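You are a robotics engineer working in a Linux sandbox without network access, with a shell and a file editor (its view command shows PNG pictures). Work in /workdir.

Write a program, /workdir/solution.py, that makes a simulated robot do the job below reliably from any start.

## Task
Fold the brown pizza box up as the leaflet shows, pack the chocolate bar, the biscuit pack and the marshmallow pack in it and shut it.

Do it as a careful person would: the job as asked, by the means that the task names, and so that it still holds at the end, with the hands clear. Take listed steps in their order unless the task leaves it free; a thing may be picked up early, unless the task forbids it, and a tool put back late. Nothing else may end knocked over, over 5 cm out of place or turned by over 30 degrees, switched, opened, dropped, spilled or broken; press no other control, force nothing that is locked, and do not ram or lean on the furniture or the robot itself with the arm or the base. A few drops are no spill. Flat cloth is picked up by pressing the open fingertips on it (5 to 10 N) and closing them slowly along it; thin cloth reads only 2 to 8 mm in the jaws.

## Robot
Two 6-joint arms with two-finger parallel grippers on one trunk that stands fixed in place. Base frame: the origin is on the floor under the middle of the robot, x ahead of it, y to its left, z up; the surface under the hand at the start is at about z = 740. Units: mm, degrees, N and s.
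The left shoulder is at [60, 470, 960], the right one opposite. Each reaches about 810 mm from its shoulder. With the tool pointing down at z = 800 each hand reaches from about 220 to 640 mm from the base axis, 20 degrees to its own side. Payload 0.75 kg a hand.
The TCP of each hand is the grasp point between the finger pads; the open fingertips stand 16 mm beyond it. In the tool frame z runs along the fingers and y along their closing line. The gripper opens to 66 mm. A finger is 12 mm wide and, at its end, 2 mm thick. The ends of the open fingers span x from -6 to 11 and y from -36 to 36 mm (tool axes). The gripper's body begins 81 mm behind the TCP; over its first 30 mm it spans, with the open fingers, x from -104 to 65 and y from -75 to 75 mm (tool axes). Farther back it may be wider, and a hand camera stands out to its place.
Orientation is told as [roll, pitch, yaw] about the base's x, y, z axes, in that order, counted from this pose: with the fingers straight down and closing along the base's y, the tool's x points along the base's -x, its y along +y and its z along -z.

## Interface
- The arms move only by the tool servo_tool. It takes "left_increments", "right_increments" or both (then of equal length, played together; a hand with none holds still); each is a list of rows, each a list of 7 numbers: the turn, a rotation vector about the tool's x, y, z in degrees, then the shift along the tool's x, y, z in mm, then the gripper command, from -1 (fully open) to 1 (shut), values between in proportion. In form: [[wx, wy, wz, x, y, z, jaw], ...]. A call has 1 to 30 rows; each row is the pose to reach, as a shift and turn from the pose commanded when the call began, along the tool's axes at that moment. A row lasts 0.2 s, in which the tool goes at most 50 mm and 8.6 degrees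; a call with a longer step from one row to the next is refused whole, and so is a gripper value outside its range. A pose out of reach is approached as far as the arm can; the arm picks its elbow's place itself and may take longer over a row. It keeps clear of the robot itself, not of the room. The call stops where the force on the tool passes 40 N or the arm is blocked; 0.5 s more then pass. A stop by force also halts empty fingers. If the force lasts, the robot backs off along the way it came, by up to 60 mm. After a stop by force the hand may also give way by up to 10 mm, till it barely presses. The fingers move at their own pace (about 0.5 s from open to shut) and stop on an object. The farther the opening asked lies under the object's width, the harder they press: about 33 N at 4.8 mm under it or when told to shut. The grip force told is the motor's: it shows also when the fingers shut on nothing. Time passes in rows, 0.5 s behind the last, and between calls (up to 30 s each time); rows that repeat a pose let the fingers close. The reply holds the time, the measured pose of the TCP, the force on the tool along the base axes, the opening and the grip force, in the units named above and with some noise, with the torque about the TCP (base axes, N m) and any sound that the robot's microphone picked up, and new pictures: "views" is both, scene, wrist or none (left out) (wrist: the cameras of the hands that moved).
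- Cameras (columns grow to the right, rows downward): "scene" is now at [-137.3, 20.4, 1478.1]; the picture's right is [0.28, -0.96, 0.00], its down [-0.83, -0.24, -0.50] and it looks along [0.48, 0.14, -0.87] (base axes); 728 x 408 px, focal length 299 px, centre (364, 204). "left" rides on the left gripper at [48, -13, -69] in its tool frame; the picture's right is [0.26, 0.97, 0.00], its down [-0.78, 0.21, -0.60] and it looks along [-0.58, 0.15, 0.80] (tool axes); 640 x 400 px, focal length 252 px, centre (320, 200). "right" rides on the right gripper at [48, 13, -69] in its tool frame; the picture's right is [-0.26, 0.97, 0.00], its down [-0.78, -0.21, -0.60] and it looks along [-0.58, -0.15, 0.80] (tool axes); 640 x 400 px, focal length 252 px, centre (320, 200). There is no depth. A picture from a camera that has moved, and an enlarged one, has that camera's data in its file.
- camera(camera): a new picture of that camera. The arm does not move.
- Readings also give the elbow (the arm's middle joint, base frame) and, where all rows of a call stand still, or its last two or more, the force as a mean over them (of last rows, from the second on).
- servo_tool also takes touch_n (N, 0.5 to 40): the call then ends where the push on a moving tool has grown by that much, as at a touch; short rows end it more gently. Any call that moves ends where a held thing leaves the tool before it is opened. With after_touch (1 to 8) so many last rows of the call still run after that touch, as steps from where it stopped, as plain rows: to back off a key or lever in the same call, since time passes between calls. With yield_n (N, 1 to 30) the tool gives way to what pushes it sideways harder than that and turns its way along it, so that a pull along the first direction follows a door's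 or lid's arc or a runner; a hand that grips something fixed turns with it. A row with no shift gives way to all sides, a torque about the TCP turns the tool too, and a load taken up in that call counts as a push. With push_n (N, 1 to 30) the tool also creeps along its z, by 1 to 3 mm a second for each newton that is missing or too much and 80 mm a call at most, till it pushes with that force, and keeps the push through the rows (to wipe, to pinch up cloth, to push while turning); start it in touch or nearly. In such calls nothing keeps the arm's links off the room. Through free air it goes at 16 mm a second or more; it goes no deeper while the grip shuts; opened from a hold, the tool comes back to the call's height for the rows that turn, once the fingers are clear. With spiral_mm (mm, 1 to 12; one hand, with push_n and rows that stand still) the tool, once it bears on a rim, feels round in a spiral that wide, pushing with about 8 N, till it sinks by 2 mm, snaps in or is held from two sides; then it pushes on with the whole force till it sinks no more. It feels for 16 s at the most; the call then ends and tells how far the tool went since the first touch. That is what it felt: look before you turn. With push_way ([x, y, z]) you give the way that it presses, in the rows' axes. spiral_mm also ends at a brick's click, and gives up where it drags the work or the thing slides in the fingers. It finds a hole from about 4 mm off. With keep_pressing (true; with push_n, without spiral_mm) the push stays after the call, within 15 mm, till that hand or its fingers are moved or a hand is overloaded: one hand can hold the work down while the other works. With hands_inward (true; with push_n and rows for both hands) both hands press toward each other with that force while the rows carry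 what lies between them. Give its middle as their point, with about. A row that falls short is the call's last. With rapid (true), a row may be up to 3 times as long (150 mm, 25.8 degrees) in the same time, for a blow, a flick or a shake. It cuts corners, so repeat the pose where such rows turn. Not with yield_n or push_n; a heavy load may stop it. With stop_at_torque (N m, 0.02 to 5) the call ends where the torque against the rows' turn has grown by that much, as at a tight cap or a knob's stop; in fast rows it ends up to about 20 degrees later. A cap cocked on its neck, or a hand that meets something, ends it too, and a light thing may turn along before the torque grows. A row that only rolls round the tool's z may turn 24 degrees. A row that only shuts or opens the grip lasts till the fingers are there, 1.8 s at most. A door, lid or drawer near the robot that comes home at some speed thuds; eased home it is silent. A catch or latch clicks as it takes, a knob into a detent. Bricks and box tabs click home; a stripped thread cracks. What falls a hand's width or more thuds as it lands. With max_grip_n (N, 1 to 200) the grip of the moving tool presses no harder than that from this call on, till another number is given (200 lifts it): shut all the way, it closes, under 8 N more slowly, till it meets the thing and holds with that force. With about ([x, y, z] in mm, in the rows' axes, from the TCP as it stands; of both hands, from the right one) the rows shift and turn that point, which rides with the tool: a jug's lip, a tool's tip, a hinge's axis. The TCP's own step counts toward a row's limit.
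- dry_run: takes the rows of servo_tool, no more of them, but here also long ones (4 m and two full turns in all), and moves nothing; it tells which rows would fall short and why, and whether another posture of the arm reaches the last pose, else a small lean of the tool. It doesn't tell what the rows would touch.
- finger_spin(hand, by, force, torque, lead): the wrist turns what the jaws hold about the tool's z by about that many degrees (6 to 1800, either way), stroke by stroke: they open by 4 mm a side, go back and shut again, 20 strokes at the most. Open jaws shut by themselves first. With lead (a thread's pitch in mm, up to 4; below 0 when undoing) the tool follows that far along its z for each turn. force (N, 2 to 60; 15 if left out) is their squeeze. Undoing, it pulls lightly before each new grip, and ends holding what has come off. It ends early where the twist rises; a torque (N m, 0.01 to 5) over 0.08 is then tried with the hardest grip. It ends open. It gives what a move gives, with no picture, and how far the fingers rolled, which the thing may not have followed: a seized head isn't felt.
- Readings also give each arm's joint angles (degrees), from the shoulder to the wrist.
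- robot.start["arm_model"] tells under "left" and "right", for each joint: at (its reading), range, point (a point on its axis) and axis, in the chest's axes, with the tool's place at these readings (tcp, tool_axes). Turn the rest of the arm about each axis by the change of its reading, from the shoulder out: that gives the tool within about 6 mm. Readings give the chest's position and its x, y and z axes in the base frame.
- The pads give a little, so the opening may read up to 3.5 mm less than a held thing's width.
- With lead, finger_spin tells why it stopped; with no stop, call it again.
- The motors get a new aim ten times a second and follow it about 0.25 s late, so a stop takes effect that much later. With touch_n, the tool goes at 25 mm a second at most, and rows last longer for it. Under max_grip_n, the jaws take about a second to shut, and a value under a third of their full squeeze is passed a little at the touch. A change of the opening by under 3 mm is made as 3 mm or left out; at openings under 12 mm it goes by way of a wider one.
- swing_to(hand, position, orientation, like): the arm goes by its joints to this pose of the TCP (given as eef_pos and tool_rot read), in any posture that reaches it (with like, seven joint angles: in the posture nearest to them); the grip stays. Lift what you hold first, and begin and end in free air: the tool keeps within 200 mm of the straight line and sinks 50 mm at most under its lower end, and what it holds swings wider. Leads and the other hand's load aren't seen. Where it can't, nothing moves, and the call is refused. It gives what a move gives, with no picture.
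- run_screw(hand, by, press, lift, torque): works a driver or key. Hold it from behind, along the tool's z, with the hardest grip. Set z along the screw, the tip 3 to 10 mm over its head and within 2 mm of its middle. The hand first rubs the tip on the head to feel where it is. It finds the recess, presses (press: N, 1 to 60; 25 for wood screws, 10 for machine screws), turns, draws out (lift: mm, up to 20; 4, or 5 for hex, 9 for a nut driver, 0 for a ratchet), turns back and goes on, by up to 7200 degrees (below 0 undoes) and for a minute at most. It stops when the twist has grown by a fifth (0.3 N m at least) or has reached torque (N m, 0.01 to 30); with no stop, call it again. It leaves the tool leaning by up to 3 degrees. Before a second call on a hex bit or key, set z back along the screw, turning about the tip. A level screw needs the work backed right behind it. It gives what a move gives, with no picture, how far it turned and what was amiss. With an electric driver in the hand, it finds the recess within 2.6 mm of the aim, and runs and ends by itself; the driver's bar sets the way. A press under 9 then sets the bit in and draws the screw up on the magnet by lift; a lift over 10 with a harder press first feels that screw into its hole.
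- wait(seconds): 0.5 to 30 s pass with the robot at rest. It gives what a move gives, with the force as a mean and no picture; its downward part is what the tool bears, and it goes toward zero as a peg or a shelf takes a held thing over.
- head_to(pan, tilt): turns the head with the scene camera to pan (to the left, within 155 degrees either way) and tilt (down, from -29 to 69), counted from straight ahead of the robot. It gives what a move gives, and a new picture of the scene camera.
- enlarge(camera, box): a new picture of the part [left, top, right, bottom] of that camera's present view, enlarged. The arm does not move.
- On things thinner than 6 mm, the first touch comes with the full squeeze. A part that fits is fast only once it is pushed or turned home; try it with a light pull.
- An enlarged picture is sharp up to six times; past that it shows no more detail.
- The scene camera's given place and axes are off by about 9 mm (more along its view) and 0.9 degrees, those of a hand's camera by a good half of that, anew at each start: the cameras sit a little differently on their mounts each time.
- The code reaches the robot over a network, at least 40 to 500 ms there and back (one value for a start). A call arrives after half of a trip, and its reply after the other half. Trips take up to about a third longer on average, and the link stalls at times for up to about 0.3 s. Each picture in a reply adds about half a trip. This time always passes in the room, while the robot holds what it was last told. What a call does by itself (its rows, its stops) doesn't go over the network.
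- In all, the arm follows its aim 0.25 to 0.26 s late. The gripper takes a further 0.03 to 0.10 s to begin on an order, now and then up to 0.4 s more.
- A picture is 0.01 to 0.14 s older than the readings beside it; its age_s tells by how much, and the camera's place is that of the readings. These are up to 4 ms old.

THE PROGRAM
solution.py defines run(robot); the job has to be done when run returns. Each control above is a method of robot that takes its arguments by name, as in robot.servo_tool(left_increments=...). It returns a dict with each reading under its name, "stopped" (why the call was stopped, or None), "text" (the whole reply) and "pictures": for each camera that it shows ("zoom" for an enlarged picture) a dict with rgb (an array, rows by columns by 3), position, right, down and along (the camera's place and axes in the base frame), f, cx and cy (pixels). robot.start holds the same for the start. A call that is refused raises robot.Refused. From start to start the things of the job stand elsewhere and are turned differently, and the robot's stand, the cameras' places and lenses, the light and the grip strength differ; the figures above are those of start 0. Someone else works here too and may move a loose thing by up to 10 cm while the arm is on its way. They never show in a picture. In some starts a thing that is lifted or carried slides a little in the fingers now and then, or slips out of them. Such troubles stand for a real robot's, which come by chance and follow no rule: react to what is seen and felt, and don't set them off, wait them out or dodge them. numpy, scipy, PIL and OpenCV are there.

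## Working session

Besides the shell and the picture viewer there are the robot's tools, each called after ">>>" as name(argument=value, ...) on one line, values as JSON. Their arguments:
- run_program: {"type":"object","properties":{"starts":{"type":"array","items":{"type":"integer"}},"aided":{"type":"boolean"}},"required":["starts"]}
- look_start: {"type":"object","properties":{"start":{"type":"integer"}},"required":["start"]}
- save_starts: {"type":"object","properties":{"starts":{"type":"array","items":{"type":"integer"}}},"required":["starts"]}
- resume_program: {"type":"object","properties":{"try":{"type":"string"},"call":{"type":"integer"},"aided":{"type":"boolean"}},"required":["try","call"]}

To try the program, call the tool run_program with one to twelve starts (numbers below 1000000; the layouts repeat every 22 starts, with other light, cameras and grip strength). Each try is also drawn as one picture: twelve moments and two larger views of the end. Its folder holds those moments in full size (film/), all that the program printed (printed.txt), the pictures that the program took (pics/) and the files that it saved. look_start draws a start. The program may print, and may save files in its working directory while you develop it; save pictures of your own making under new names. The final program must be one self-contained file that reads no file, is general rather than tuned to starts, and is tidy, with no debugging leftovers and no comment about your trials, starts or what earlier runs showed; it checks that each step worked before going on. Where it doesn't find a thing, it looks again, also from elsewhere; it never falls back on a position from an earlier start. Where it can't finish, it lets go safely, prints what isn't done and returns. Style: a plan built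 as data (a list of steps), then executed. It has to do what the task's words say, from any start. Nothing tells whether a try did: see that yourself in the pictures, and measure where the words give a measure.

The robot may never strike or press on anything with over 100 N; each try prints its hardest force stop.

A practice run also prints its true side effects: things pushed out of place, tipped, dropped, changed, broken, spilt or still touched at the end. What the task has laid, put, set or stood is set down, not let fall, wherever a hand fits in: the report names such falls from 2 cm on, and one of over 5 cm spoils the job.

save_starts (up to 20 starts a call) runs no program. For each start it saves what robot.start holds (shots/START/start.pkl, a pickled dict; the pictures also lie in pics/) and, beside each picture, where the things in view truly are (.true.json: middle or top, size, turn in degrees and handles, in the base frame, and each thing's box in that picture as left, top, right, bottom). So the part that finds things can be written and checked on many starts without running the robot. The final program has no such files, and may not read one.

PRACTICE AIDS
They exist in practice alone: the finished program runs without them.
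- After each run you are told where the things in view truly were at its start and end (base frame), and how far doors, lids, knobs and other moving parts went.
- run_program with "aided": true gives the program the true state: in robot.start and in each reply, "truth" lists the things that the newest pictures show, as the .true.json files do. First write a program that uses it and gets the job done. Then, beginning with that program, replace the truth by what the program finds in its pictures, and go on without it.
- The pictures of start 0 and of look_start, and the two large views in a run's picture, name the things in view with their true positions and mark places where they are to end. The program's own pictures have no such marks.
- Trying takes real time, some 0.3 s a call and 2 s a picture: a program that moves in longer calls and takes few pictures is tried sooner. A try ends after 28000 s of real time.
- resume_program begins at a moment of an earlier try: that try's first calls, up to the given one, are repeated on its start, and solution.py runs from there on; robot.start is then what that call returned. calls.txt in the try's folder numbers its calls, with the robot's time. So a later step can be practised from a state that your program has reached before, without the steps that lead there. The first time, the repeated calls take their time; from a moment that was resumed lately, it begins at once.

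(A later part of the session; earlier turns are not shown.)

```bash
cd /workdir && cat src/d_eye.py src/e_move.py
```

```text
# --------------------------------------------------------------------------------------------- seeing

class View:
    """A picture with its camera's data (a hand camera's in the tool frame) and the readings of the arms."""

    def __init__(self, camera, picture, reply):
        self.camera, self.rgb = camera, np.asarray(picture['rgb'])
        self.size = np.array(self.rgb.shape[1::-1])
        self.f, self.centre = picture['f'], np.array([picture['cx'], picture['cy']]) - .5
        self.p = np.array(picture['position'], float)
        self.C = Rotation.from_matrix(np.c_[picture['right'], picture['down'], picture['along']]).as_matrix()
        self.q = {hand: joints_of(hand, *read_pose(reply, hand)) for hand in HANDS}
        self.widths = {hand: reply[hand + '_grip_width'] for hand in HANDS}
        self.open = camera in HANDS and self.widths[camera] > 65.3
        if camera in HANDS:
            p, R = read_pose(reply, camera)
            self.p, self.C = R.T @ (self.p - p), R.T @ self.C
        self.smooth = cv2.GaussianBlur(self.rgb.astype(np.float32), (0, 0), .8) + 6
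        red, self.green, blue = cv2.split(self.smooth)
        self.redness, self.blueness = np.log(red / self.green), np.log(blue / self.green)
        self.brown = 2 * red - self.green - blue
        self.tone = np.clip(np.minimum(self.redness, -.04 - self.blueness) / .08, -1, 1)    # 1 on card, -1 off it
        self.hidden = np.zeros(2 * self.size[::-1], np.uint8)

    def project(self, pose, points):
        d = (points - pose[0]) @ pose[1]
        return self.centre + self.f * d[..., :2] / np.maximum(d[..., 2:], 1)

    def normals(self, pose, points, ways):
        uv = self.project(pose, points)
        n = (self.project(pose, points + .2 * ways) - uv)[:, ::-1] * [1, -1]
        return uv, n / (np.linalg.norm(n, axis=1)[:, None] + 1e-9)

    @staticmethod
    def sample(image, uv):
        uv = np.float32(uv)
        return cv2.remap(image, uv[..., 0], uv[..., 1], cv2.INTER_LINEAR)

    def profiles(self, image, uv, n, steps):
        line = uv[:, None] + n[:, None] * steps[:, None]
        return np.mean([self.sample(image, line + o * n[:, None, ::-1] * [1, -1]) for o in (-1.5, 0, 1.5)], 0)

    def silhouette(self, pose, hulls):
        """Convex pieces as this camera should see them, drawn at twice the picture's size."""
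        mask = np.zeros(2 * self.size[::-1], np.uint8)
        for Q in hulls:
            depth = (Q - pose[0]) @ pose[1][:, 2] - 20
            a, b = np.nonzero((depth[:, None] > 0) & (depth <= 0))
            Q = np.vstack([Q[depth > 0], Q[a] + (Q[b] - Q[a]) * (depth[a] / (depth[a] - depth[b]))[:, None]])
            if len(Q) > 2:
                cv2.fillConvexPoly(mask, cv2.convexHull(np.int32(self.project(pose, Q) * 8 + 2)), 1, shift=2)
        return mask

    def card_edges(self, pose, frames, reach):
        """Matches the outline of the blank with steps from card to table: samples, normals, places found."""
        mask, points = self.silhouette(pose, card_hulls(frames)), place(frames, EDGE_PANEL, EDGE_POINT)
        uv, n = self.normals(pose, points, place(frames, EDGE_PANEL, EDGE_POINT + EDGE_WAY) - points)

        def covered(d, mask=mask):
            at = np.clip(np.round((uv + n * d) * 2 + .5), 0, 2 * self.size - 1).astype(int)
            return mask[at[:, 1], at[:, 0]] > 0
        n *= np.where(covered(3), -1, 1)[:, None]
        seen = np.nonzero(((points - pose[0]) @ pose[1][:, 2] > 30) & (uv > 6).all(1) & (uv < self.size - 7).all(1)
                          & covered(-2) & ~(covered(1) | covered(3) | covered(5) | covered(0, self.hidden)))[0]
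        uv, n, self.expected = uv[seen], n[seen], len(seen)
        if not len(seen):
            return seen, n, uv
        steps = np.arange(-reach - 4, reach + 4.1, .5)
        tone = self.profiles(self.tone, uv, n, steps)
        total, k, rows = np.cumsum(tone, 1), np.arange(8, len(steps) - 8), np.arange(len(seen))
        score = np.minimum(total[:, k - 1] - total[:, k - 8], total[:, k] - total[:, k + 7]) / 7
        score *= (tone[:, k] > 0) & (tone[:, k + 1] <= 0)
        best = np.argmax((score > .2) * (1.5 - abs(steps[k]) / reach + .3 * score), 1)
        uv = uv + n * steps[k[best], None]
        fall = -np.diff(self.profiles(self.brown, uv, n, np.arange(-4, 3.1, .5)))
        fall = np.maximum(fall - .4 * fall.max(1)[:, None], 0) + 1e-6
        uv += n * (fall @ np.arange(-3.75, 3, .5) / fall.sum(1))[:, None]
        found = (score[rows, best] > .2) & (self.sample(self.hidden, 2 * uv[None])[0] == 0)
        return seen[found], n[found], uv[found]

    def finger_normals(self, mount):
        uv, n = self.normals(mount, FINGER_POINT, FINGER_WAY)
        return uv, n * np.sign(((uv - self.project(mount, FINGER_INSIDE)) * n).sum(1))[:, None]

    def finger_edges(self, mount, reach=4):
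        uv, n = self.finger_normals(mount)
        steps = np.arange(-reach - 1, reach + 1.1, .25)
        light = self.profiles(self.green, uv, n, steps)
        rise = light[:, 8:] - light[:, :-8]
        weight = np.maximum(rise - .6 * rise.max(1)[:, None], 0)
        shift = (weight * steps[4:-4]).sum(1) / (weight.sum(1) + 1e-9)
        found = np.nonzero(rise.max(1) > 25)[0]
        return found, n[found], (uv + n * shift[:, None])[found]

    def find_fingers(self):
        """The shift of the camera on its mount at which the open fingertips are where the picture has them."""
        n = self.finger_normals((self.p, self.C))[1]
        grid = np.stack(np.meshgrid(*[np.arange(-r, r + .1) for r in (12, 11, 18)]), -1).reshape(-1, 1, 3)
        uv = self.project((self.p, self.C), FINGER_POINT - grid)
        light = np.log(self.green)
        contrast = np.clip(self.sample(light, uv + 2.5 * n) - self.sample(light, uv - 2.5 * n), -.6, .6)
        return grid[contrast.mean(1).argmax(), 0]


class Eye:
    """One running estimate, with its covariance, of all that the pictures tell.

    It holds the scene camera's error, each arm's joint offsets and camera mount, the pose of the box
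    and the angle of each crease.
    """
    ERROR = {'scene': np.arange(0, 6), 'left': np.arange(6, 18), 'right': np.arange(18, 30)}
    BOX, ANGLES = np.arange(30, 33), np.arange(33, 33 + len(NAMES))

    def __init__(self):
        arm = [1.2, .7, .7, 2, 2, 2, 4, 4, 7, .4, .4, .4]
        spread = np.array([6, 6, 12, .7, .7, .7] + 2 * arm + [.01] * (3 + len(NAMES)))
        self.x, self.P = np.zeros(len(spread)), np.diag(spread ** 2)
        self.mounted, self.limp, self.card = set(), set(), {}

    def offsets(self, hand):
        return self.x[self.ERROR[hand][:6]]

    def box(self, x=None):
        cx, cy, yaw = (self.x if x is None else x)[self.BOX]
        return np.array([cx, cy, TABLE]), turn(Z * yaw)

    def box_hulls(self):
        origin, B = self.box()
        return [hull @ B.T + origin for hull in card_hulls(panel_frames(self.x[self.ANGLES]))]

    def index(self, name):
        return self.ANGLES[NAMES.index(name)]

    def angle(self, name):
        return self.x[self.index(name)]

    def doubt(self, name):
        return self.P[self.index(name), self.index(name)] ** .5

    def expect(self, name, angle, spread):
        self.forget([self.index(name)], [angle], [spread])

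    def forget(self, indices, values, spreads):
        self.x[indices], self.P[indices], self.P[:, indices] = values, 0, 0
        self.P[indices, indices] = np.square(spreads)

    def loosen(self, shift, yaw):
        """Allows for the box, and the panels that hang in the air, having moved."""
        self.P[self.BOX, self.BOX] += np.square([shift, shift, yaw])
        for name in self.limp:
            self.P[self.index(name), self.index(name)] += 25

    def mount(self, view, x):
        e = x[self.ERROR[view.camera]]
        return view.p + e[6:9], turn(e[9:]) @ view.C

    def camera(self, view, x=None):
        """Where the camera of a view truly is, in the base frame."""
        x = self.x if x is None else x
        e = x[self.ERROR[view.camera]]
        if view.camera == 'scene':
            return view.p + view.C @ e[:3], view.C @ turn(e[3:])
        (p, R), (pm, C) = chain(view.camera, view.q[view.camera] + e[:6])[:2], self.mount(view, x)
        return p + R @ pm, R @ C

    def scene(self, view, x):
        """The camera in the box frame and the panels' frames; x ends with this picture's own small error."""
        (p, C), (origin, B) = self.camera(view, x), self.box(x)
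        return (B.T @ (p + x[-6:-3] - origin), B.T @ turn(x[-3:]) @ C), panel_frames(x[self.ANGLES])

    def hide_arms(self, view):
        hulls = [hull for hand in HANDS for k, hull in enumerate(arm_hulls(hand, view.q[hand] + self.offsets(hand), view.widths[hand]))
                 if hand != view.camera or k < 2]
        view.hidden = cv2.dilate(view.silhouette(self.camera(view), hulls), np.ones((17, 17)))

    def update(self, view, reaches=(14, 8, 4, 3), slack=1.):
        """Fits the estimate to a picture; gives the panel of each edge sample that matches."""
        if view.open and view.camera not in self.mounted:
            self.forget(self.ERROR[view.camera][6:9], view.find_fingers(), [2, 2, 3])
            self.mounted.add(view.camera)
        self.hide_arms(view)
        own = slack * np.array([.3] * 3 + [.1] * 3) * (1 if view.camera in HANDS else .1)
        prior = np.r_[self.x, np.zeros(6)]
        known = np.diag(np.r_[self.x * 0, own ** -2])
        known[:-6, :-6] = np.linalg.inv(self.P)
        x, free = prior.copy(), np.r_[self.ERROR[view.camera], self.BOX, self.ANGLES, -6:0]
        for reach in reaches:
            seen, normal, goal = view.card_edges(*self.scene(view, x), reach)
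            tips = view.finger_edges(self.mount(view, x)) if view.open else None

            def misses(x):
                pose, frames = self.scene(view, x)
                miss = ((view.project(pose, place(frames, EDGE_PANEL[seen], EDGE_POINT[seen])) - goal) * normal).sum(1)
                if tips:
                    uv = view.project(self.mount(view, x), FINGER_POINT[tips[0]])
                    miss = np.r_[miss, ((uv - tips[2]) * tips[1]).sum(1)]
                return miss
            start, first = x, misses(x)
            J = np.zeros((len(first), len(x)))
            for i in free:
                J[:, i] = (misses(x + .01 * np.eye(len(x))[i]) - first) / .01
            for scale in np.geomspace(reach / 2, max(reach / 6, .7), 5):
                miss = first + J @ (x - start)
                weight = (1 + (miss / scale) ** 2) ** -2 / (6.3 * scale)
                A = known + J.T @ (J * weight[:, None])
                x = x - np.linalg.solve(A, J.T @ (weight * miss) + known @ (x - prior))
        self.x, self.P = x[:-6], np.linalg.inv(A)[:-6, :-6]
        self.share = (abs(miss[:len(seen)]) < 1.5).sum() / max(1, view.expected)
        card = (view.silhouette(self.camera(view), self.box_hulls()) > view.hidden)[::2, ::2] & (view.tone > .5)
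        if card.sum() > 2000:
            self.card[view.camera] = np.median(view.redness[card]), np.median(view.blueness[card])
        self.last = view, x, goal, miss[:len(seen)]  # DEV
        return EDGE_PANEL[seen][abs(miss[:len(seen)]) < 1.5]

    def overlap(self, view, x):
        """How much of the box's outline, as it should be seen, is filled with card."""
        pose, frames = self.scene(view, np.r_[x, np.zeros(6)])
        return (view.tone * (view.silhouette(pose, card_hulls(frames)) > view.hidden)[::2, ::2]).sum()

    def search(self, view, names, shift):
        """Tries the box in many places and these creases at many angles, for a start from which a fit succeeds."""
        self.hide_arms(view)
        steps = [(self.index(name), np.arange(*SWING.get(name, (-5, 125)), 5.), 0) for name in names]
        steps += [(i, np.linspace(-span, span, 13), 1) for i, span in zip(self.BOX, (shift, shift, shift / 4))]
        for _ in range(3):
            for i, values, relative in steps:
                tries = np.tile(self.x, (len(values) + 1, 1))
                tries[1:, i] = values + relative * self.x[i]
                self.x = max(tries, key=lambda x: self.overlap(view, x) - .5 * abs(x[i] - self.x[i]))

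    def table_map(self, view, image, height=0., cell=4.):
        """A picture laid on the table: rows along the base's x from 100, columns along y from -600."""
        x, y = np.meshgrid(np.arange(100, 900, cell), np.arange(-600, 600, cell), indexing='ij')
        return view.sample(image, view.project(self.camera(view), np.dstack([x, y, x * 0 + TABLE + height])))

    def find_blank(self, view):
        """Seeks the flat blank all over the table; gives how well it fits, up to 1."""
        card = (view.redness > 0) & (view.redness < .33) & (view.blueness < -.1) & (view.blueness > -.55)
        seen = self.table_map(view, np.float32(card * 1. - (view.redness < -.1)), CARD)
        best = (-np.inf,)
        for yaw in range(0, 360, 3):
            shape = np.zeros((201, 201), np.uint8)
            for _, points in OUTLINES:
                cv2.fillConvexPoly(shape, np.int32(np.round(points @ turn(Z * yaw)[:2, :2].T / 4 + 100))[:, ::-1], 1)
            kernel = np.float32(2. * shape - cv2.dilate(shape, np.ones((9, 9))))
            score = cv2.filter2D(seen, -1, kernel, borderType=cv2.BORDER_CONSTANT) / abs(kernel).sum()
            row, column = np.unravel_index(score.argmax(), score.shape)
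            best = max(best, (score.max(), 100 + 4 * row, -600 + 4 * column, yaw))
        self.forget(self.BOX, best[1:], [20, 20, 4])
        return best[0]


    def pack_colour(self, view, name):
        """For each pixel: 1 if it has the colour of that pack, -1 if that of the table, else 0."""
        self.hide_arms(view)
        red, blue = view.redness - self.card[view.camera][0], view.blueness - self.card[view.camera][1]
        low, high = PACKS[name][1]
        box = cv2.dilate(view.silhouette(self.camera(view), self.box_hulls()), np.ones((7, 7)))
        colour = np.where((red < -.14) & (red + blue < 0), -1, (low < blue - red) & (blue - red < high) & (red > -.12))
        return np.float32(colour * (view.hidden + box == 0)[::2, ::2])

    def seek_pack(self, view, name):
        """The place on the table that is most like that pack: x, y, yaw."""
        seen, best = self.table_map(view, self.pack_colour(view, name), 12), (-np.inf,)
        grid = np.dstack(np.mgrid[-24:25, -24:25]) * 4.
        for yaw in range(0, 180, 6):
            beyond = (abs(grid @ turn(Z * yaw)[:2, :2]) - np.array(PACKS[name][0][:2]) / 2).max(2)
            inside, around = beyond < 0, (beyond > 10) & (beyond < 26)
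            score = cv2.filter2D(seen, -1, np.float32(2 * inside / inside.sum() - around / around.sum()), borderType=cv2.BORDER_CONSTANT)
            row, column = np.unravel_index(score.argmax(), score.shape)
            best = max(best, (score.max(), 100 + 4 * row, -600 + 4 * column, yaw))
        return np.array(best[1:], float)

    def fit_pack(self, view, name, pose):
        """Shifts a pack's outline till it covers most of its colour; gives the pose and how well it fits, up to 1."""
        colour, camera = self.pack_colour(view, name), self.camera(view)

        def cover(pose):
            mask = view.silhouette(camera, [pack_hull(name, pose)])[::2, ::2] > 0
            return colour[mask].sum(), mask.sum()
        for step in (12, 8, 5, 3, 3, 2, 1, 1, .5):
            for way in (turn(Z * pose[2]) * [1, 1, .7]).T:
                pose = max((pose + k * step * way for k in (0, -1, 1)), key=lambda pose: cover(pose)[0])
        return pose, cover(pose)[0] / max(cover(pose)[1], 300)

# --------------------------------------------------------------------------------------------- moving

OPEN = 66.


class Goal:
    """Where a hand is to be: its true pose, its opening and the force it is to exert (base frame).

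    What is left out stays as it was. A goal marked free is reached by the joints instead of on a line.
    """

    def __init__(self, p=None, R=None, width=None, push=None, free=False):
        self.p, self.R, self.width, self.push, self.free = p, R, width, push, free

    def after(self, last):
        return Goal(*[getattr(last, k) if getattr(self, k) is None else getattr(self, k)
                      for k in ('p', 'R', 'width', 'push')], self.free)


class Arms:
    """Moves the hands to true poses, allowing for joint offsets, joint friction and softness."""

    def __init__(self, robot, eye):
        self.robot, self.eye, self.reply = robot, eye, robot.start
        self.goal, self.sent, self.q, self.way = {}, {}, {}, {}
        for hand in HANDS:
            self.take_over(hand, min(OPEN, self.width(hand)))

    def call(self, name, **arguments):
        reply = getattr(self.robot, name)(**arguments)
        DEV.called(reply)  # DEV
        if 'left_eef_pos' in reply:
            self.reply = reply
        return reply

    def width(self, hand):
        return self.reply[hand + '_grip_width']

    def grip(self, hand):
        return self.reply[hand + '_grasp_force']

    def force(self, hand):
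        return np.array(self.reply[hand + '_contact_force'], float)

    def torque(self, hand):
        return np.array(self.reply[hand + '_wrist_torque'], float)

    def pose(self, hand):
        """Where the hand truly is."""
        return chain(hand, joints_of(hand, *read_pose(self.reply, hand)) + self.eye.offsets(hand))[:2]

    def take_over(self, hand, width):
        """Starts afresh from where the hand is read to be."""
        self.sent[hand] = read_pose(self.reply, hand)
        self.q[hand], self.way[hand] = joints_of(hand, *self.sent[hand]), np.zeros(6)
        self.goal[hand] = Goal(*self.pose(hand), width, np.zeros(3))

    def trim(self, hand):
        """In free air: takes what the hand lies off its goal into the next move."""
        if DEV.fake: return  # DEV
        (p, R), (p_goal, R_goal) = read_pose(self.reply, hand), chain(hand, self.q[hand])[:2]
        self.sent[hand] = (self.sent[hand][0] + .8 * (p - p_goal), turn(.8 * turn_of(R @ R_goal.T)) @ self.sent[hand][1])

    def rows(self, hand, goals, speed, spin):
        rows, last = [], self.goal[hand]
        for goal in goals:
            goal = goal.after(last)
            if goal.free:
                qa, qb = joints_of(hand, last.p, last.R), joints_of(hand, goal.p, goal.R)

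                def between(u):
                    return chain(hand, qa + u * (qb - qa))[:2]
            else:
                def between(u):
                    return last.p + u * (goal.p - last.p), turn(u * turn_of(goal.R @ last.R.T)) @ last.R
            poses = [between(u) for u in np.linspace(0, 1, 9)]
            count = 8 * max(max(np.linalg.norm(b[0] - a[0]) / speed, np.linalg.norm(turn_of(b[1] @ a[1].T)) / spin)
                            for a, b in zip(poses, poses[1:]))
            count = max(1, int(np.ceil(max(count, np.linalg.norm(goal.push - last.push) / 7) - 1e-3)))
            rows += [Goal(*between(u), goal.width, last.push + u * (goal.push - last.push))
                     for u in np.arange(1, count + 1) / count]
            last = goal
        return rows

    def command(self, hand, goal):
        """The pose to ask for, so that the hand comes to its goal."""
        q = joints_of(hand, goal.p, goal.R) - self.eye.offsets(hand)
        self.way[hand] = np.clip(self.way[hand] * (not goal.push.any()) + wrap(q - self.q[hand]) / .1, -1, 1)
        self.q[hand] = q
        if DEV.fake: return goal.p, goal.R  # DEV
        p, _, points, axes = chain(hand, q)
        lead = PLAY * self.way[hand] + np.cross(axes, p - points) @ goal.push / 1000 / STIFFNESS
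        lead[1] -= .23 + .0031 * (np.linalg.norm((p - SHOULDER[hand])[:2]) - 450)
        lead[4] -= .12
        return chain(hand, q + lead)[:2]

    def move(self, paths, speed=28., spin=6.5, views=None, carrying=False, **options):
        """Takes each hand named through its goals; a hand that presses on something keeps pressing."""
        paths = {hand: self.rows(hand, goals, speed, spin) for hand, goals in paths.items()}
        paths.update({hand: [goal] for hand, goal in self.goal.items() if hand not in paths and goal.push.any()})
        count = max(map(len, paths.values()))
        for first in range(0, count, 30):
            arguments = dict(options, views=views) if views and first + 30 >= count else dict(options)
            for hand, rows in paths.items():
                (p0, R0), increments = self.sent[hand], []
                for k in range(first, min(count, first + 30)):
                    self.goal[hand] = goal = rows[min(k, len(rows) - 1)]
                    self.sent[hand] = p, R = self.command(hand, goal)
                    increments.append(np.r_[turn_of(R0.T @ R), R0.T @ (p - p0), 1 - 2 * goal.width / OPEN].tolist())
                arguments[hand + '_increments'] = increments
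            reply = self.call('servo_tool', **arguments)
            if reply['stopped']:
                row = re.search(r'row (\d+)', reply['stopped'])
                done = first + (int(row[1]) if row else 0)
                rest = {hand: rows[min(done, len(rows) - 1):] for hand, rows in paths.items()}
                for hand in paths:
                    self.take_over(hand, rest[hand][0].width)
                if carrying or not row or 'held thing' not in reply['stopped']:
                    raise Stopped(f'a move was stopped: {reply["stopped"]}')
                return self.move(rest, speed, spin, views, **options)
        return reply

    def attempt(self, paths, **options):
        """A move that may well be stopped; tells whether it ran to its end."""
        try:
            return bool(self.move(paths, **options))
        except Stopped:
            return False
```

```bash
cd /workdir && sed -n 1,400p src/f_job.py
```

```text
# ---------------------------------------------------------------------------------------- the handwork

HOME = {'left': np.array([300., 380, 1000]), 'right': np.array([300., -400, 1050])}
OTHER = {'left': 'right', 'right': 'left'}
REST = np.zeros(3)
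MOST_ROLL = 40.                                         # how far a pinching tool rolls from upright
STATION = np.array([422., -50, 181])                    # where both arms reach all of the box: x, y, yaw
GRASP = 11.                                             # how deep a panel is pinched


def strain(hand, p, R):
    """How awkward a pose is for an arm: under 1 where it is well within reach."""
    q = joints_of(hand, p, R)
    reach = np.linalg.norm(p - HAND * R[:, 2] - SHOULDER[hand])
    body = GRIPPER[hand] @ R.T + p
    plate = np.minimum(PLATE[0] - body[:, 0], PLATE[1] - body[:, 2]).max()
    return max((reach - 520) / 65, (q[1] + 40) / 27, (abs(q[3]) - 90) / 60, (abs(q[5]) - 100) / 65, (abs(q[4] - 70) - 25) / 28,
               1.5 + plate / 20, 1.5 + (TABLE - body[:, 2].min()) / 20)


def kept(angle):
    """The angle that a crease springs back to from a fold."""
    return max(0., .62 * (angle - 15))


def apart(points, hand, goal):
    """How far some points keep from the body of a gripper."""
    points = (points - goal.p) @ goal.R
    return min(np.maximum(part[0] - points, points - part[-1]).max(1).min() for part in BLOCKS[hand])


def body(hand, goal):
    return SKIN[hand] @ goal.R.T + goal.p


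def low_corner(R):
    """The place on a fingertip's edge that comes down first, along the tool's x."""
    return 2.5 - 8.5 * np.clip(8 * R[2, 0], -1, 1)


def standoff(R, finger, normal, depth):
    """How far the low corner of a pad is from an upright panel that this finger touches, reaching so deep."""
    corners = np.array([[x + flare * h - low_corner(R), finger * thick * (2 + .4 * h), -h]
                        for x, flare in ((-6, -.3), (11, .3)) for thick in (0, 1) for h in (0, -depth / R[2, 2])])
    return -(corners @ R.T @ normal).min()


class Crease:
    """A level crease in the box frame: a point of it, the way its flat panel lies, and the panel's length."""

    def __init__(self, name, point, out, length):
        self.name, self.point, self.out, self.length = name, np.array([*point, CARD / 2]), out, length
        self.axis = np.cross(out, Z)

    def turned(self, angle):
        return turn(self.axis * angle)

    def spot(self, angle, radius, outside=0.):
        """A point that turns with the panel, that far from the crease and that far off its middle plane."""
        return self.point + self.turned(angle) @ (radius * self.out - outside * Z)


class Job:
    def __init__(self, robot):
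        self.eye = Eye()
        self.arms = Arms(robot, self.eye)
        self.overview = None

    # ----- poses in the box frame

    def at(self, point, R, finger=0., width=None, push=None, free=False):
        """The goal that puts a fingertip at a point; finger is its place along the closing line."""
        origin, B = self.eye.box()
        return Goal(origin + B @ (point - R @ [low_corner(R), finger, TIP_Z]), B @ R, width,
                    None if push is None else B @ push, free)

    def home(self, hand):
        toward = unit((HOME[hand] - SHOULDER[hand]) * [1, 1, 0])
        return Goal(HOME[hand], frame(-Z, np.cross(Z, toward)), None, REST, free=True)

    def lifted(self, hand, height):
        goal = self.arms.goal[hand]
        return Goal(goal.p + Z * max(0, TABLE + height - goal.p[2]), push=REST)

    def relaxed(self, hand, opening):
        """The goal at which a hand stops pressing and opens by so much, without moving."""
        return Goal(*self.arms.pose(hand), min(OPEN, self.arms.width(hand) + opening), REST)

    # ----- looking

    def take_in(self, camera, picture, search=None, **options):
        if DEV.fake: return np.zeros(200, int)  # DEV
        DEV.keep(self, camera, picture, dict(options, search=search))  # DEV
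        view = View(camera, picture, self.arms.reply)
        if search:
            self.eye.search(view, *search)
        matched = self.eye.update(view, **options)
        DEV.draw(self)  # DEV
        return matched

    def look(self, hand, **options):
        return self.take_in(hand, self.arms.call('camera', camera=hand)['pictures'][hand], **options)

    def look_from_head(self, **options):
        """An enlarged picture of the box from the scene camera."""
        (origin, B), view = self.eye.box(), self.overview
        points = place(panel_frames(self.eye.x[Eye.ANGLES]), EDGE_PANEL, EDGE_POINT) @ B.T + origin
        uv = view.project(self.eye.camera(view), points)
        half = ((np.ptp(uv, axis=0) / 2 + 10) / view.size).max() * view.size
        middle = np.clip((uv.min(0) + uv.max(0)) / 2, half, view.size - half)
        reply = self.arms.call('enlarge', camera='scene', box=[int(v) for v in np.r_[middle - half, middle + half]])
        return self.take_in('scene', reply['pictures']['zoom'], **options)

    # ----- steps

    def survey(self):
        self.arms.move({hand: [self.lifted(hand, 260), self.home(hand), Goal(width=OPEN)] for hand in HANDS})
        reply = self.arms.call('head_to', pan=0, tilt=55)
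        self.overview = View('scene', reply['pictures']['scene'], reply)
        if DEV.fake: return self.eye.forget(Eye.BOX, DEV.fake, [1, 1, 1])  # DEV
        self.eye.find_blank(self.overview)
        self.eye.update(self.overview, (8, 4, 3))
        self.look_from_head()

    def calibrate(self):
        """Each hand looks at the flat blank in several postures, which tells where it truly is."""
        origin, B = self.eye.box()
        for veer, lean, roll, height in ((0, 30, 0, 130), (40, 35, -30, 110), (-40, 35, 30, 110), (0, 25, 70, 90), (0, 25, -70, 90)):
            paths = {}
            for hand, spot in (('left', -130 * Y), ('right', 190 * Y)):
                spot = origin + B @ spot
                toward = turn(Z * veer) @ unit((spot - SHOULDER[hand]) * [1, 1, 0])
                R = turn(np.cross(toward, Z) * lean) @ frame(-Z, np.cross(Z, toward)) @ turn(Z * roll)
                sight = R @ [-.3, 0, 1]
                paths[hand] = [Goal(spot + sight * height / sight[2] * [.5, .5, 1], R, OPEN, free=True), Goal()]
            reply = self.arms.move(paths, views='wrist')
            for hand in HANDS:
                matched = self.take_in(hand, reply['pictures'][hand], reaches=(36, 24, 14, 8, 4, 3) if not veer and not roll else (14, 8, 4, 3))
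                DEV.log(hand, len(matched), self.eye.x[Eye.ERROR[hand]])  # DEV
        self.arms.move({hand: [self.lifted(hand, 200), self.home(hand)] for hand in HANDS})

    # ----- holding and pinching

    def tool(self, lean, toward, closing):
        """Tool axes (box frame): fingers leaning from straight down toward a level direction."""
        return frame(turn(np.cross(toward, Z) * lean) @ -Z, closing)

    def cost(self, hand, goals):
        """Under 1 if all these goals are within reach and clear of everything."""
        return max(max(strain(hand, goal.p, goal.R), 1.5 - self.room(hand, goal) / 16, .5) for goal in goals)

    def room(self, hand, goal):
        """How far the body of the gripper keeps from the card and from the other gripper."""
        (origin, B), other = self.eye.box(), self.arms.goal[OTHER[hand]]
        card = place(panel_frames(self.eye.x[Eye.ANGLES]), EDGE_PANEL, EDGE_POINT) @ B.T + origin
        return min(apart(card, hand, goal), apart(body(OTHER[hand], other), hand, goal) - 15,
                   apart(body(hand, goal), OTHER[hand], other) - 15)

    def go_over(self, hand, goal, height=150, **options):
        """Brings a hand through free air to a goal, and trims it there."""
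        last = self.arms.goal[hand]
        if np.linalg.norm((goal.p - last.p)[:2]) < 15 and np.linalg.norm(turn_of(goal.R @ last.R.T)) < 10:
            height = 0
        above = Goal(goal.p + Z * max(0, TABLE + height - goal.p[2]), goal.R, goal.width, REST, free=True)
        routes = [[self.lifted(hand, height), Goal(above.p + back * unit(HOME[hand] - above.p), goal.R, goal.width, REST, free=True), above]
                  for back in (0, 80, 160)]
        route = max(routes, key=lambda route: min(8, *[self.room(hand, row) for row in self.arms.rows(hand, route, 30, 12)[1:]]))
        self.arms.move({hand: route + [goal, Goal()]}, **options)
        self.arms.trim(hand)

    def bear_down(self, hand, goal, force, start=2):
        """Sets a hand down and makes it press with that force."""
        near = [Goal(goal.p + start * Z, goal.R, goal.width, REST)] if start else []
        self.arms.move({hand: near + [Goal(goal.p, goal.R, goal.width, -force * Z), Goal(), Goal()]}, speed=6)
        self.press(hand, force)

    def press(self, hand, force):
        for _ in range(4):
            lack = force - self.arms.force(hand)[2]
            if abs(lack) < 2.5 or DEV.fake: break  # DEV
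            if abs(lack) < 2.5:
                break
            self.arms.move({hand: [Goal(push=self.arms.goal[hand].push - np.clip(1.3 * lack, -8, 9) * Z), Goal(), Goal()]})

    def hold(self, hand, point, toward, force=20.):
        """Presses the box on the table with both open fingertips."""
        tools = [self.tool(lean, toward, s * np.cross(Z, toward)) for lean in (15, 22, 30, 38, 45) for s in (1, -1)]
        R = min(tools, key=lambda R: self.cost(hand, [self.at(point, R)])
                + (GRIPPER[hand] @ R.T @ toward).max() / 100 + (1 + R[2, 2]))
        DEV.log('hold', R[:, 2], R[:, 0], self.room(hand, self.at(point, R)))  # DEV
        self.go_over(hand, self.at(point + 15 * Z, R, width=OPEN))
        self.bear_down(hand, self.at(point, R), force)
        DEV.hand(self, hand, 'hold')  # DEV

    def clear(self, *hands, height=170):
        self.arms.move({hand: [Goal(push=REST), self.lifted(hand, height), self.home(hand)] for hand in hands})

    def recheck(self, *names):
        """Follows the box, and the creases named, in a picture from the head."""
        self.eye.loosen(6, 1.5)
        self.look_from_head(search=names and (names, 24), reaches=(24, 14, 8, 4, 3))

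    def drag(self, station):
        """Slides the box to a place on the table, with two fingertips pressed on its floor."""
        arms, hand, point = self.arms, 'right', np.array([0, 30, CARD])
        for _ in range(4):
            now = self.eye.x[Eye.BOX].copy()
            way = np.r_[station[:2] - now[:2], wrap(station[2] - now[2])]
            if np.linalg.norm(way[:2]) < 9 and abs(way[2]) < 3:
                return

            def along(goal, u):
                origin, T = self.eye.box()[0], turn(Z * way[2] * u)
                return Goal(origin + u * np.r_[way[:2], 0] + T @ (goal.p - origin), T @ goal.R)
            tools = [self.tool(lean, -Y, turn(Z * a) @ X) for lean in (0, 10, 20) for a in (0, 180)]
            R = min(tools, key=lambda R: 1 + R[2, 2] + self.cost(hand, [along(self.at(point, R), u) for u in (0, 1)]))
            self.go_over(hand, self.at(point + 15 * Z, R, width=OPEN))
            self.bear_down(hand, self.at(point, R), 10)
            DEV.hand(self, hand, 'drag')  # DEV
            start, end = arms.goal[hand], along(Goal(*arms.pose(hand)), 1)
            path = [along(start, u) for u in (.25, .5, .75, 1)]
            for _ in range(3):
                moving = arms.attempt({hand: path + [Goal(), Goal()]}, speed=7, spin=2)
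                lag = (end.p - arms.pose(hand)[0]) * [1, 1, 0]
                DEV.log('dragged', way, lag, arms.force(hand))  # DEV
                if not moving or np.linalg.norm(lag) < 3:
                    break
                path = [Goal(arms.goal[hand].p + lag)]
            arms.move({hand: [self.relaxed(hand, 0), Goal(), self.lifted(hand, 60)]})
            self.eye.forget(Eye.BOX, now + way - lag, [3, 3, 2])
            self.clear(hand)
            self.recheck()
            DEV.state(self, 'dragged')  # DEV
        raise Failed('the box could not be brought within reach')

    def outer(self, crease, base, point, roll, width, command=None, push=None):
        """The goal that puts the finger on the outer side of a crease at a point, the tool rolled about it."""
        return self.at(point, crease.turned(roll) @ base, np.sign(base[:, 1] @ crease.out) * width / 2, command, push)

    def inner(self, crease, base, point, roll, width, command=None, push=None):
        return self.outer(crease, base, point, roll, -width, command, push)

    def glance(self, hand):
        """Follows the box in a picture from the head, and in the one that the last move brought from this hand."""
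        picture = self.arms.reply['pictures'][hand]
        self.recheck()
        return self.take_in(hand, picture, reaches=(8, 4, 3))

    def seat(self, hand, crease, base, pin):
        """Sets the open fingers down astride a flat panel, the inner one pinning the card and the outer one
        just clear of the table; gives the roll at which that is so."""
        arms, roll, idle = self.arms, -3.3, self.arms.torque(hand)
        self.bear_down(hand, self.inner(crease, base, pin, roll, OPEN), 20)
        while roll < 2:
            B = self.eye.box()[1]
            closing = B.T @ arms.pose(hand)[1][:, 1]
            drop = -OPEN * closing[2] * np.sign(closing @ crease.out)
            if drop < 2.6 and (idle - arms.torque(hand)) @ B @ crease.axis > .02 * max(8, arms.force(hand)[2]):
                break
            roll += max(.5, drop - 3)
            arms.move({hand: [self.inner(crease, base, pin, roll, OPEN), Goal()]})
        self.press(hand, 21)
        return roll

    def pry(self, hand, crease, base, inset=9.5):
        """Bends a flat panel up with one hand: one fingertip pins the card, the other lifts the panel's edge.

        Strokes follow one another till one ends with the edge still in the jaws. Gives the angle that stays.
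        """
        arms, angles = self.arms, np.arange(0., 100)
        pin = crease.point - inset * crease.out + CARD / 2 * Z
        edge = (crease.length - 1.5j) * np.exp(1j * np.radians(angles)) + inset - 1.5j

        def in_jaws(roll):
            """For each angle of the panel: the opening at its edge, and how far up the finger that lies."""
            local = edge * np.exp(-1j * np.radians(roll))
            return local.real, local.imag

        def goal(roll, width, command=None, push=None):
            return self.inner(crease, base, pin, roll, width, command, push)

        self.go_over(hand, self.inner(crease, base, pin + 25 * Z, 0, OPEN, OPEN), views='wrist')
        for grip in (11, 12, 13, 11, 14, 12, 15, 10, 13, 16):
            self.glance(hand)
            DEV.state(self, 'glanced')  # DEV
            roll = self.seat(hand, crease, base, pin)
            width, height = [v[0] for v in in_jaws(roll)]
            DEV.hand(self, hand, f'seat {roll:.1f} {arms.goal[hand].push[2]:.0f}', crease.name)  # DEV
            arms.move({hand: [goal(roll, width - 2, width - 12), Goal(), Goal(), Goal()]}, max_grip_n=grip)
            DEV.hand(self, hand, f'closed {width:.1f}', crease.name)  # DEV
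            path, push = [], arms.goal[hand].push[2]
            while roll < 37:
                roll += 1.1 if roll < 20 else 2.2
                widths, heights = in_jaws(roll)
                angle = angles[abs(heights - height).argmin()]
                width = np.interp(angle, angles, widths)
                path.append(goal(roll, width - 2, width - 20, push * np.interp(roll, (3, 30), (1, .7)) * Z))
            held = arms.attempt({hand: path + [Goal()]}) and arms.grip(hand) > 2 and arms.width(hand) > width - 14
            held = held or DEV.fake  # DEV
            DEV.hand(self, hand, f'rolled {angle} {width:.1f}', crease.name)  # DEV
            self.eye.expect(crease.name, kept(angle) if held else 2, 6)
            arms.move({hand: [self.relaxed(hand, 4), Goal(), self.inner(crease, base, pin + 25 * Z, roll, arms.width(hand) + 4),
                              self.inner(crease, base, pin + 25 * Z, roll - 8, OPEN, OPEN), self.inner(crease, base, pin + 25 * Z, 0, OPEN), Goal()]},
                      spin=5, views='wrist')
            arms.trim(hand)
            if held:
                self.glance(hand)
                DEV.state(self, 'pried')  # DEV
                return kept(angle)
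        raise Failed(f'the {crease.name} could not be lifted')

    def pinch(self, hand, crease, base, rest):
        """Closes the jaws on a panel that stands open at an angle, rising with its edge as it comes upright."""
        first, path = crease.length * np.sin(np.radians(rest)) - min(5, rest / 5), []
        for angle in np.linspace(rest, 90, 12):
            overlap = np.interp(angle, (55, 88), (first, GRASP))
            width = overlap / np.tan(np.radians(angle)) + CARD / np.sin(np.radians(angle))
            tip = crease.spot(angle, crease.length, CARD / 2) - overlap * Z
            path.append(self.outer(crease, base, tip, 0, width, width - 3 if width > 9 else 0, REST))
        self.arms.move({hand: [Goal(path[0].p, path[0].R), Goal()] + path + [Goal(), Goal()]}, speed=8, max_grip_n=200, views='wrist')
        DEV.hand(self, hand, 'pinched', crease.name)  # DEV
        if not .8 < self.arms.width(hand) < 9:
            raise Failed(f'the {crease.name} is not between the fingers')

    def bend(self, hand, crease, base, start, end, **options):
        """Turns a pinched panel about its crease; far over, the tool stops rolling and the panel tilts in the jaws."""
        path = []
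        for angle in np.linspace(start, end, int(abs(end - start) / 5) + 2):
            roll = min(angle - 90, MOST_ROLL)
            tilt = np.radians(angle - 90 - roll)
            width = GRASP * np.sin(tilt) + CARD * np.cos(tilt)
            push = np.interp(angle, (90, 130, 160), (5, 9, 24) if end > start else (3, 4, 8))
            path.append(self.outer(crease, base, crease.spot(angle, crease.length - GRASP, CARD / 2), roll, width, push=-push * Z))
        self.arms.move({hand: path + [Goal(), Goal()]}, **options)
        DEV.look(self, hand)  # DEV
        DEV.hand(self, hand, f'bent {end}', crease.name)  # DEV

    def press_fold(self, hand, crease, base, fold):
        """Presses a panel that lies far over until the height of the outer fingertip shows that angle, and holds it."""
        arms, finger = self.arms, np.sign(base[:, 1] @ crease.out)
        for _ in range(6):
            (p, R), B = arms.pose(hand), self.eye.box()[1]
            tip = p + R @ [low_corner(B.T @ R), finger * arms.width(hand) / 2, TIP_Z]
            excess = tip[2] - TABLE - crease.spot(fold, crease.length - GRASP, CARD / 2)[2]
            DEV.look(self, hand)  # DEV
            DEV.hand(self, hand, f'excess {excess:.1f}', crease.name)  # DEV
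            if excess < .7 or arms.force(hand)[2] > 30:
                break
            arms.move({hand: [Goal(push=arms.goal[hand].push - min(5, 1.5 * excess + 1) * Z), Goal(), Goal()]})
        arms.move({hand: [Goal(push=.88 * arms.goal[hand].push)] + [Goal()] * 26})

    def choose_base(self, hand, crease, poses):
        """The lean of the tool along a crease that is best for some poses: (point, roll about the crease)."""
        along = np.cross(Z, crease.out)
        tools = [self.tool(lean, along, s * crease.out) for lean in range(-45, 46, 5) for s in (1, -1)]
        return min(tools, key=lambda R: .3 * (1 + R[2, 2]) + self.cost(
            hand, [self.at(point, crease.turned(roll) @ R) for point, roll in poses]))

    def stand(self, hand, crease, fold, rest):
        """Lifts a flat panel, and folds it so far past upright that it stays upright."""
        base = self.choose_base(hand, crease, [(crease.spot(roll, 25), roll) for roll in (0, 20, 29, 38)] + [(crease.spot(fold, 35), MOST_ROLL)])
        DEV.log('base', base[:, 2], base[:, 0])  # DEV
        self.pinch(hand, crease, base, self.pry(hand, crease, base))
        self.bend(hand, crease, base, 90, 130)
        self.bend(hand, crease, base, 130, fold, max_grip_n=9)
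        self.press_fold(hand, crease, base, fold)
        DEV.look(self, hand)  # DEV
        DEV.hand(self, hand, 'held', crease.name)  # DEV
        self.bend(hand, crease, base, fold, 125)
        self.bend(hand, crease, base, 125, rest, max_grip_n=200)
        self.arms.move({hand: [Goal(push=REST), Goal(width=30), Goal(width=OPEN), Goal(), self.lifted(hand, 110)]})
        self.eye.expect(crease.name, 96, 4)
        self.clear(hand)
        self.recheck()

    def stand_side(self, name, sign):
        self.stand('right', Crease(name, (91.5 * sign, 35), sign * X, 51.5), 162, 90)

    def steady(self, hand, crease, toward, angle, depth=24., force=10.):
        """Pinches an upright panel and holds it at an angle, pressing it on the table; gives the goal for any angle."""
        point = crease.spot(angle, crease.length - depth)
        tools = [crease.turned(angle - 90) @ self.tool(lean, toward, s * crease.out) for lean in (22, 30, 38, 45) for s in (1, -1)]
        R = min(tools, key=lambda R: self.cost(hand, [self.at(point, R)]) + (GRIPPER[hand] @ R.T @ toward).max() / 100 + 1 + R[2, 2])
        self.go_over(hand, self.at(point + (depth + 20) * Z, R, width=OPEN), height=120, views='wrist')
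        self.glance(hand)
        self.arms.move({hand: [self.at(point, R, width=30), Goal(), Goal(width=16), Goal(width=0), Goal(), Goal(), Goal(push=-force * Z), Goal()]},
                       speed=12, max_grip_n=200)
        DEV.hand(self, hand, 'steady', crease.name)  # DEV
        if not .8 < self.arms.width(hand) < 6:
            raise Failed(f'the {crease.name} is not between the fingers')
        self.eye.expect(crease.name, angle, 2)
        return lambda other: self.at(crease.spot(other, crease.length - depth), crease.turned(other - angle) @ R)

    def let_go(self, hand, height=110):
        self.arms.move({hand: [self.relaxed(hand, 0), Goal(width=26), Goal(), Goal(self.arms.pose(hand)[0] + 45 * Z), self.lifted(hand, height)]})

    def fold_ear(self, sign, end):
        """One hand holds a side wall leaning out a little, so that its ear swings clear of the floor. A finger of
        the other sweeps the ear round, and the jaws squeeze it toward the wall."""
        hand, side = 'right' if end > 0 else 'left', 'right' if sign > 0 else 'left'
```

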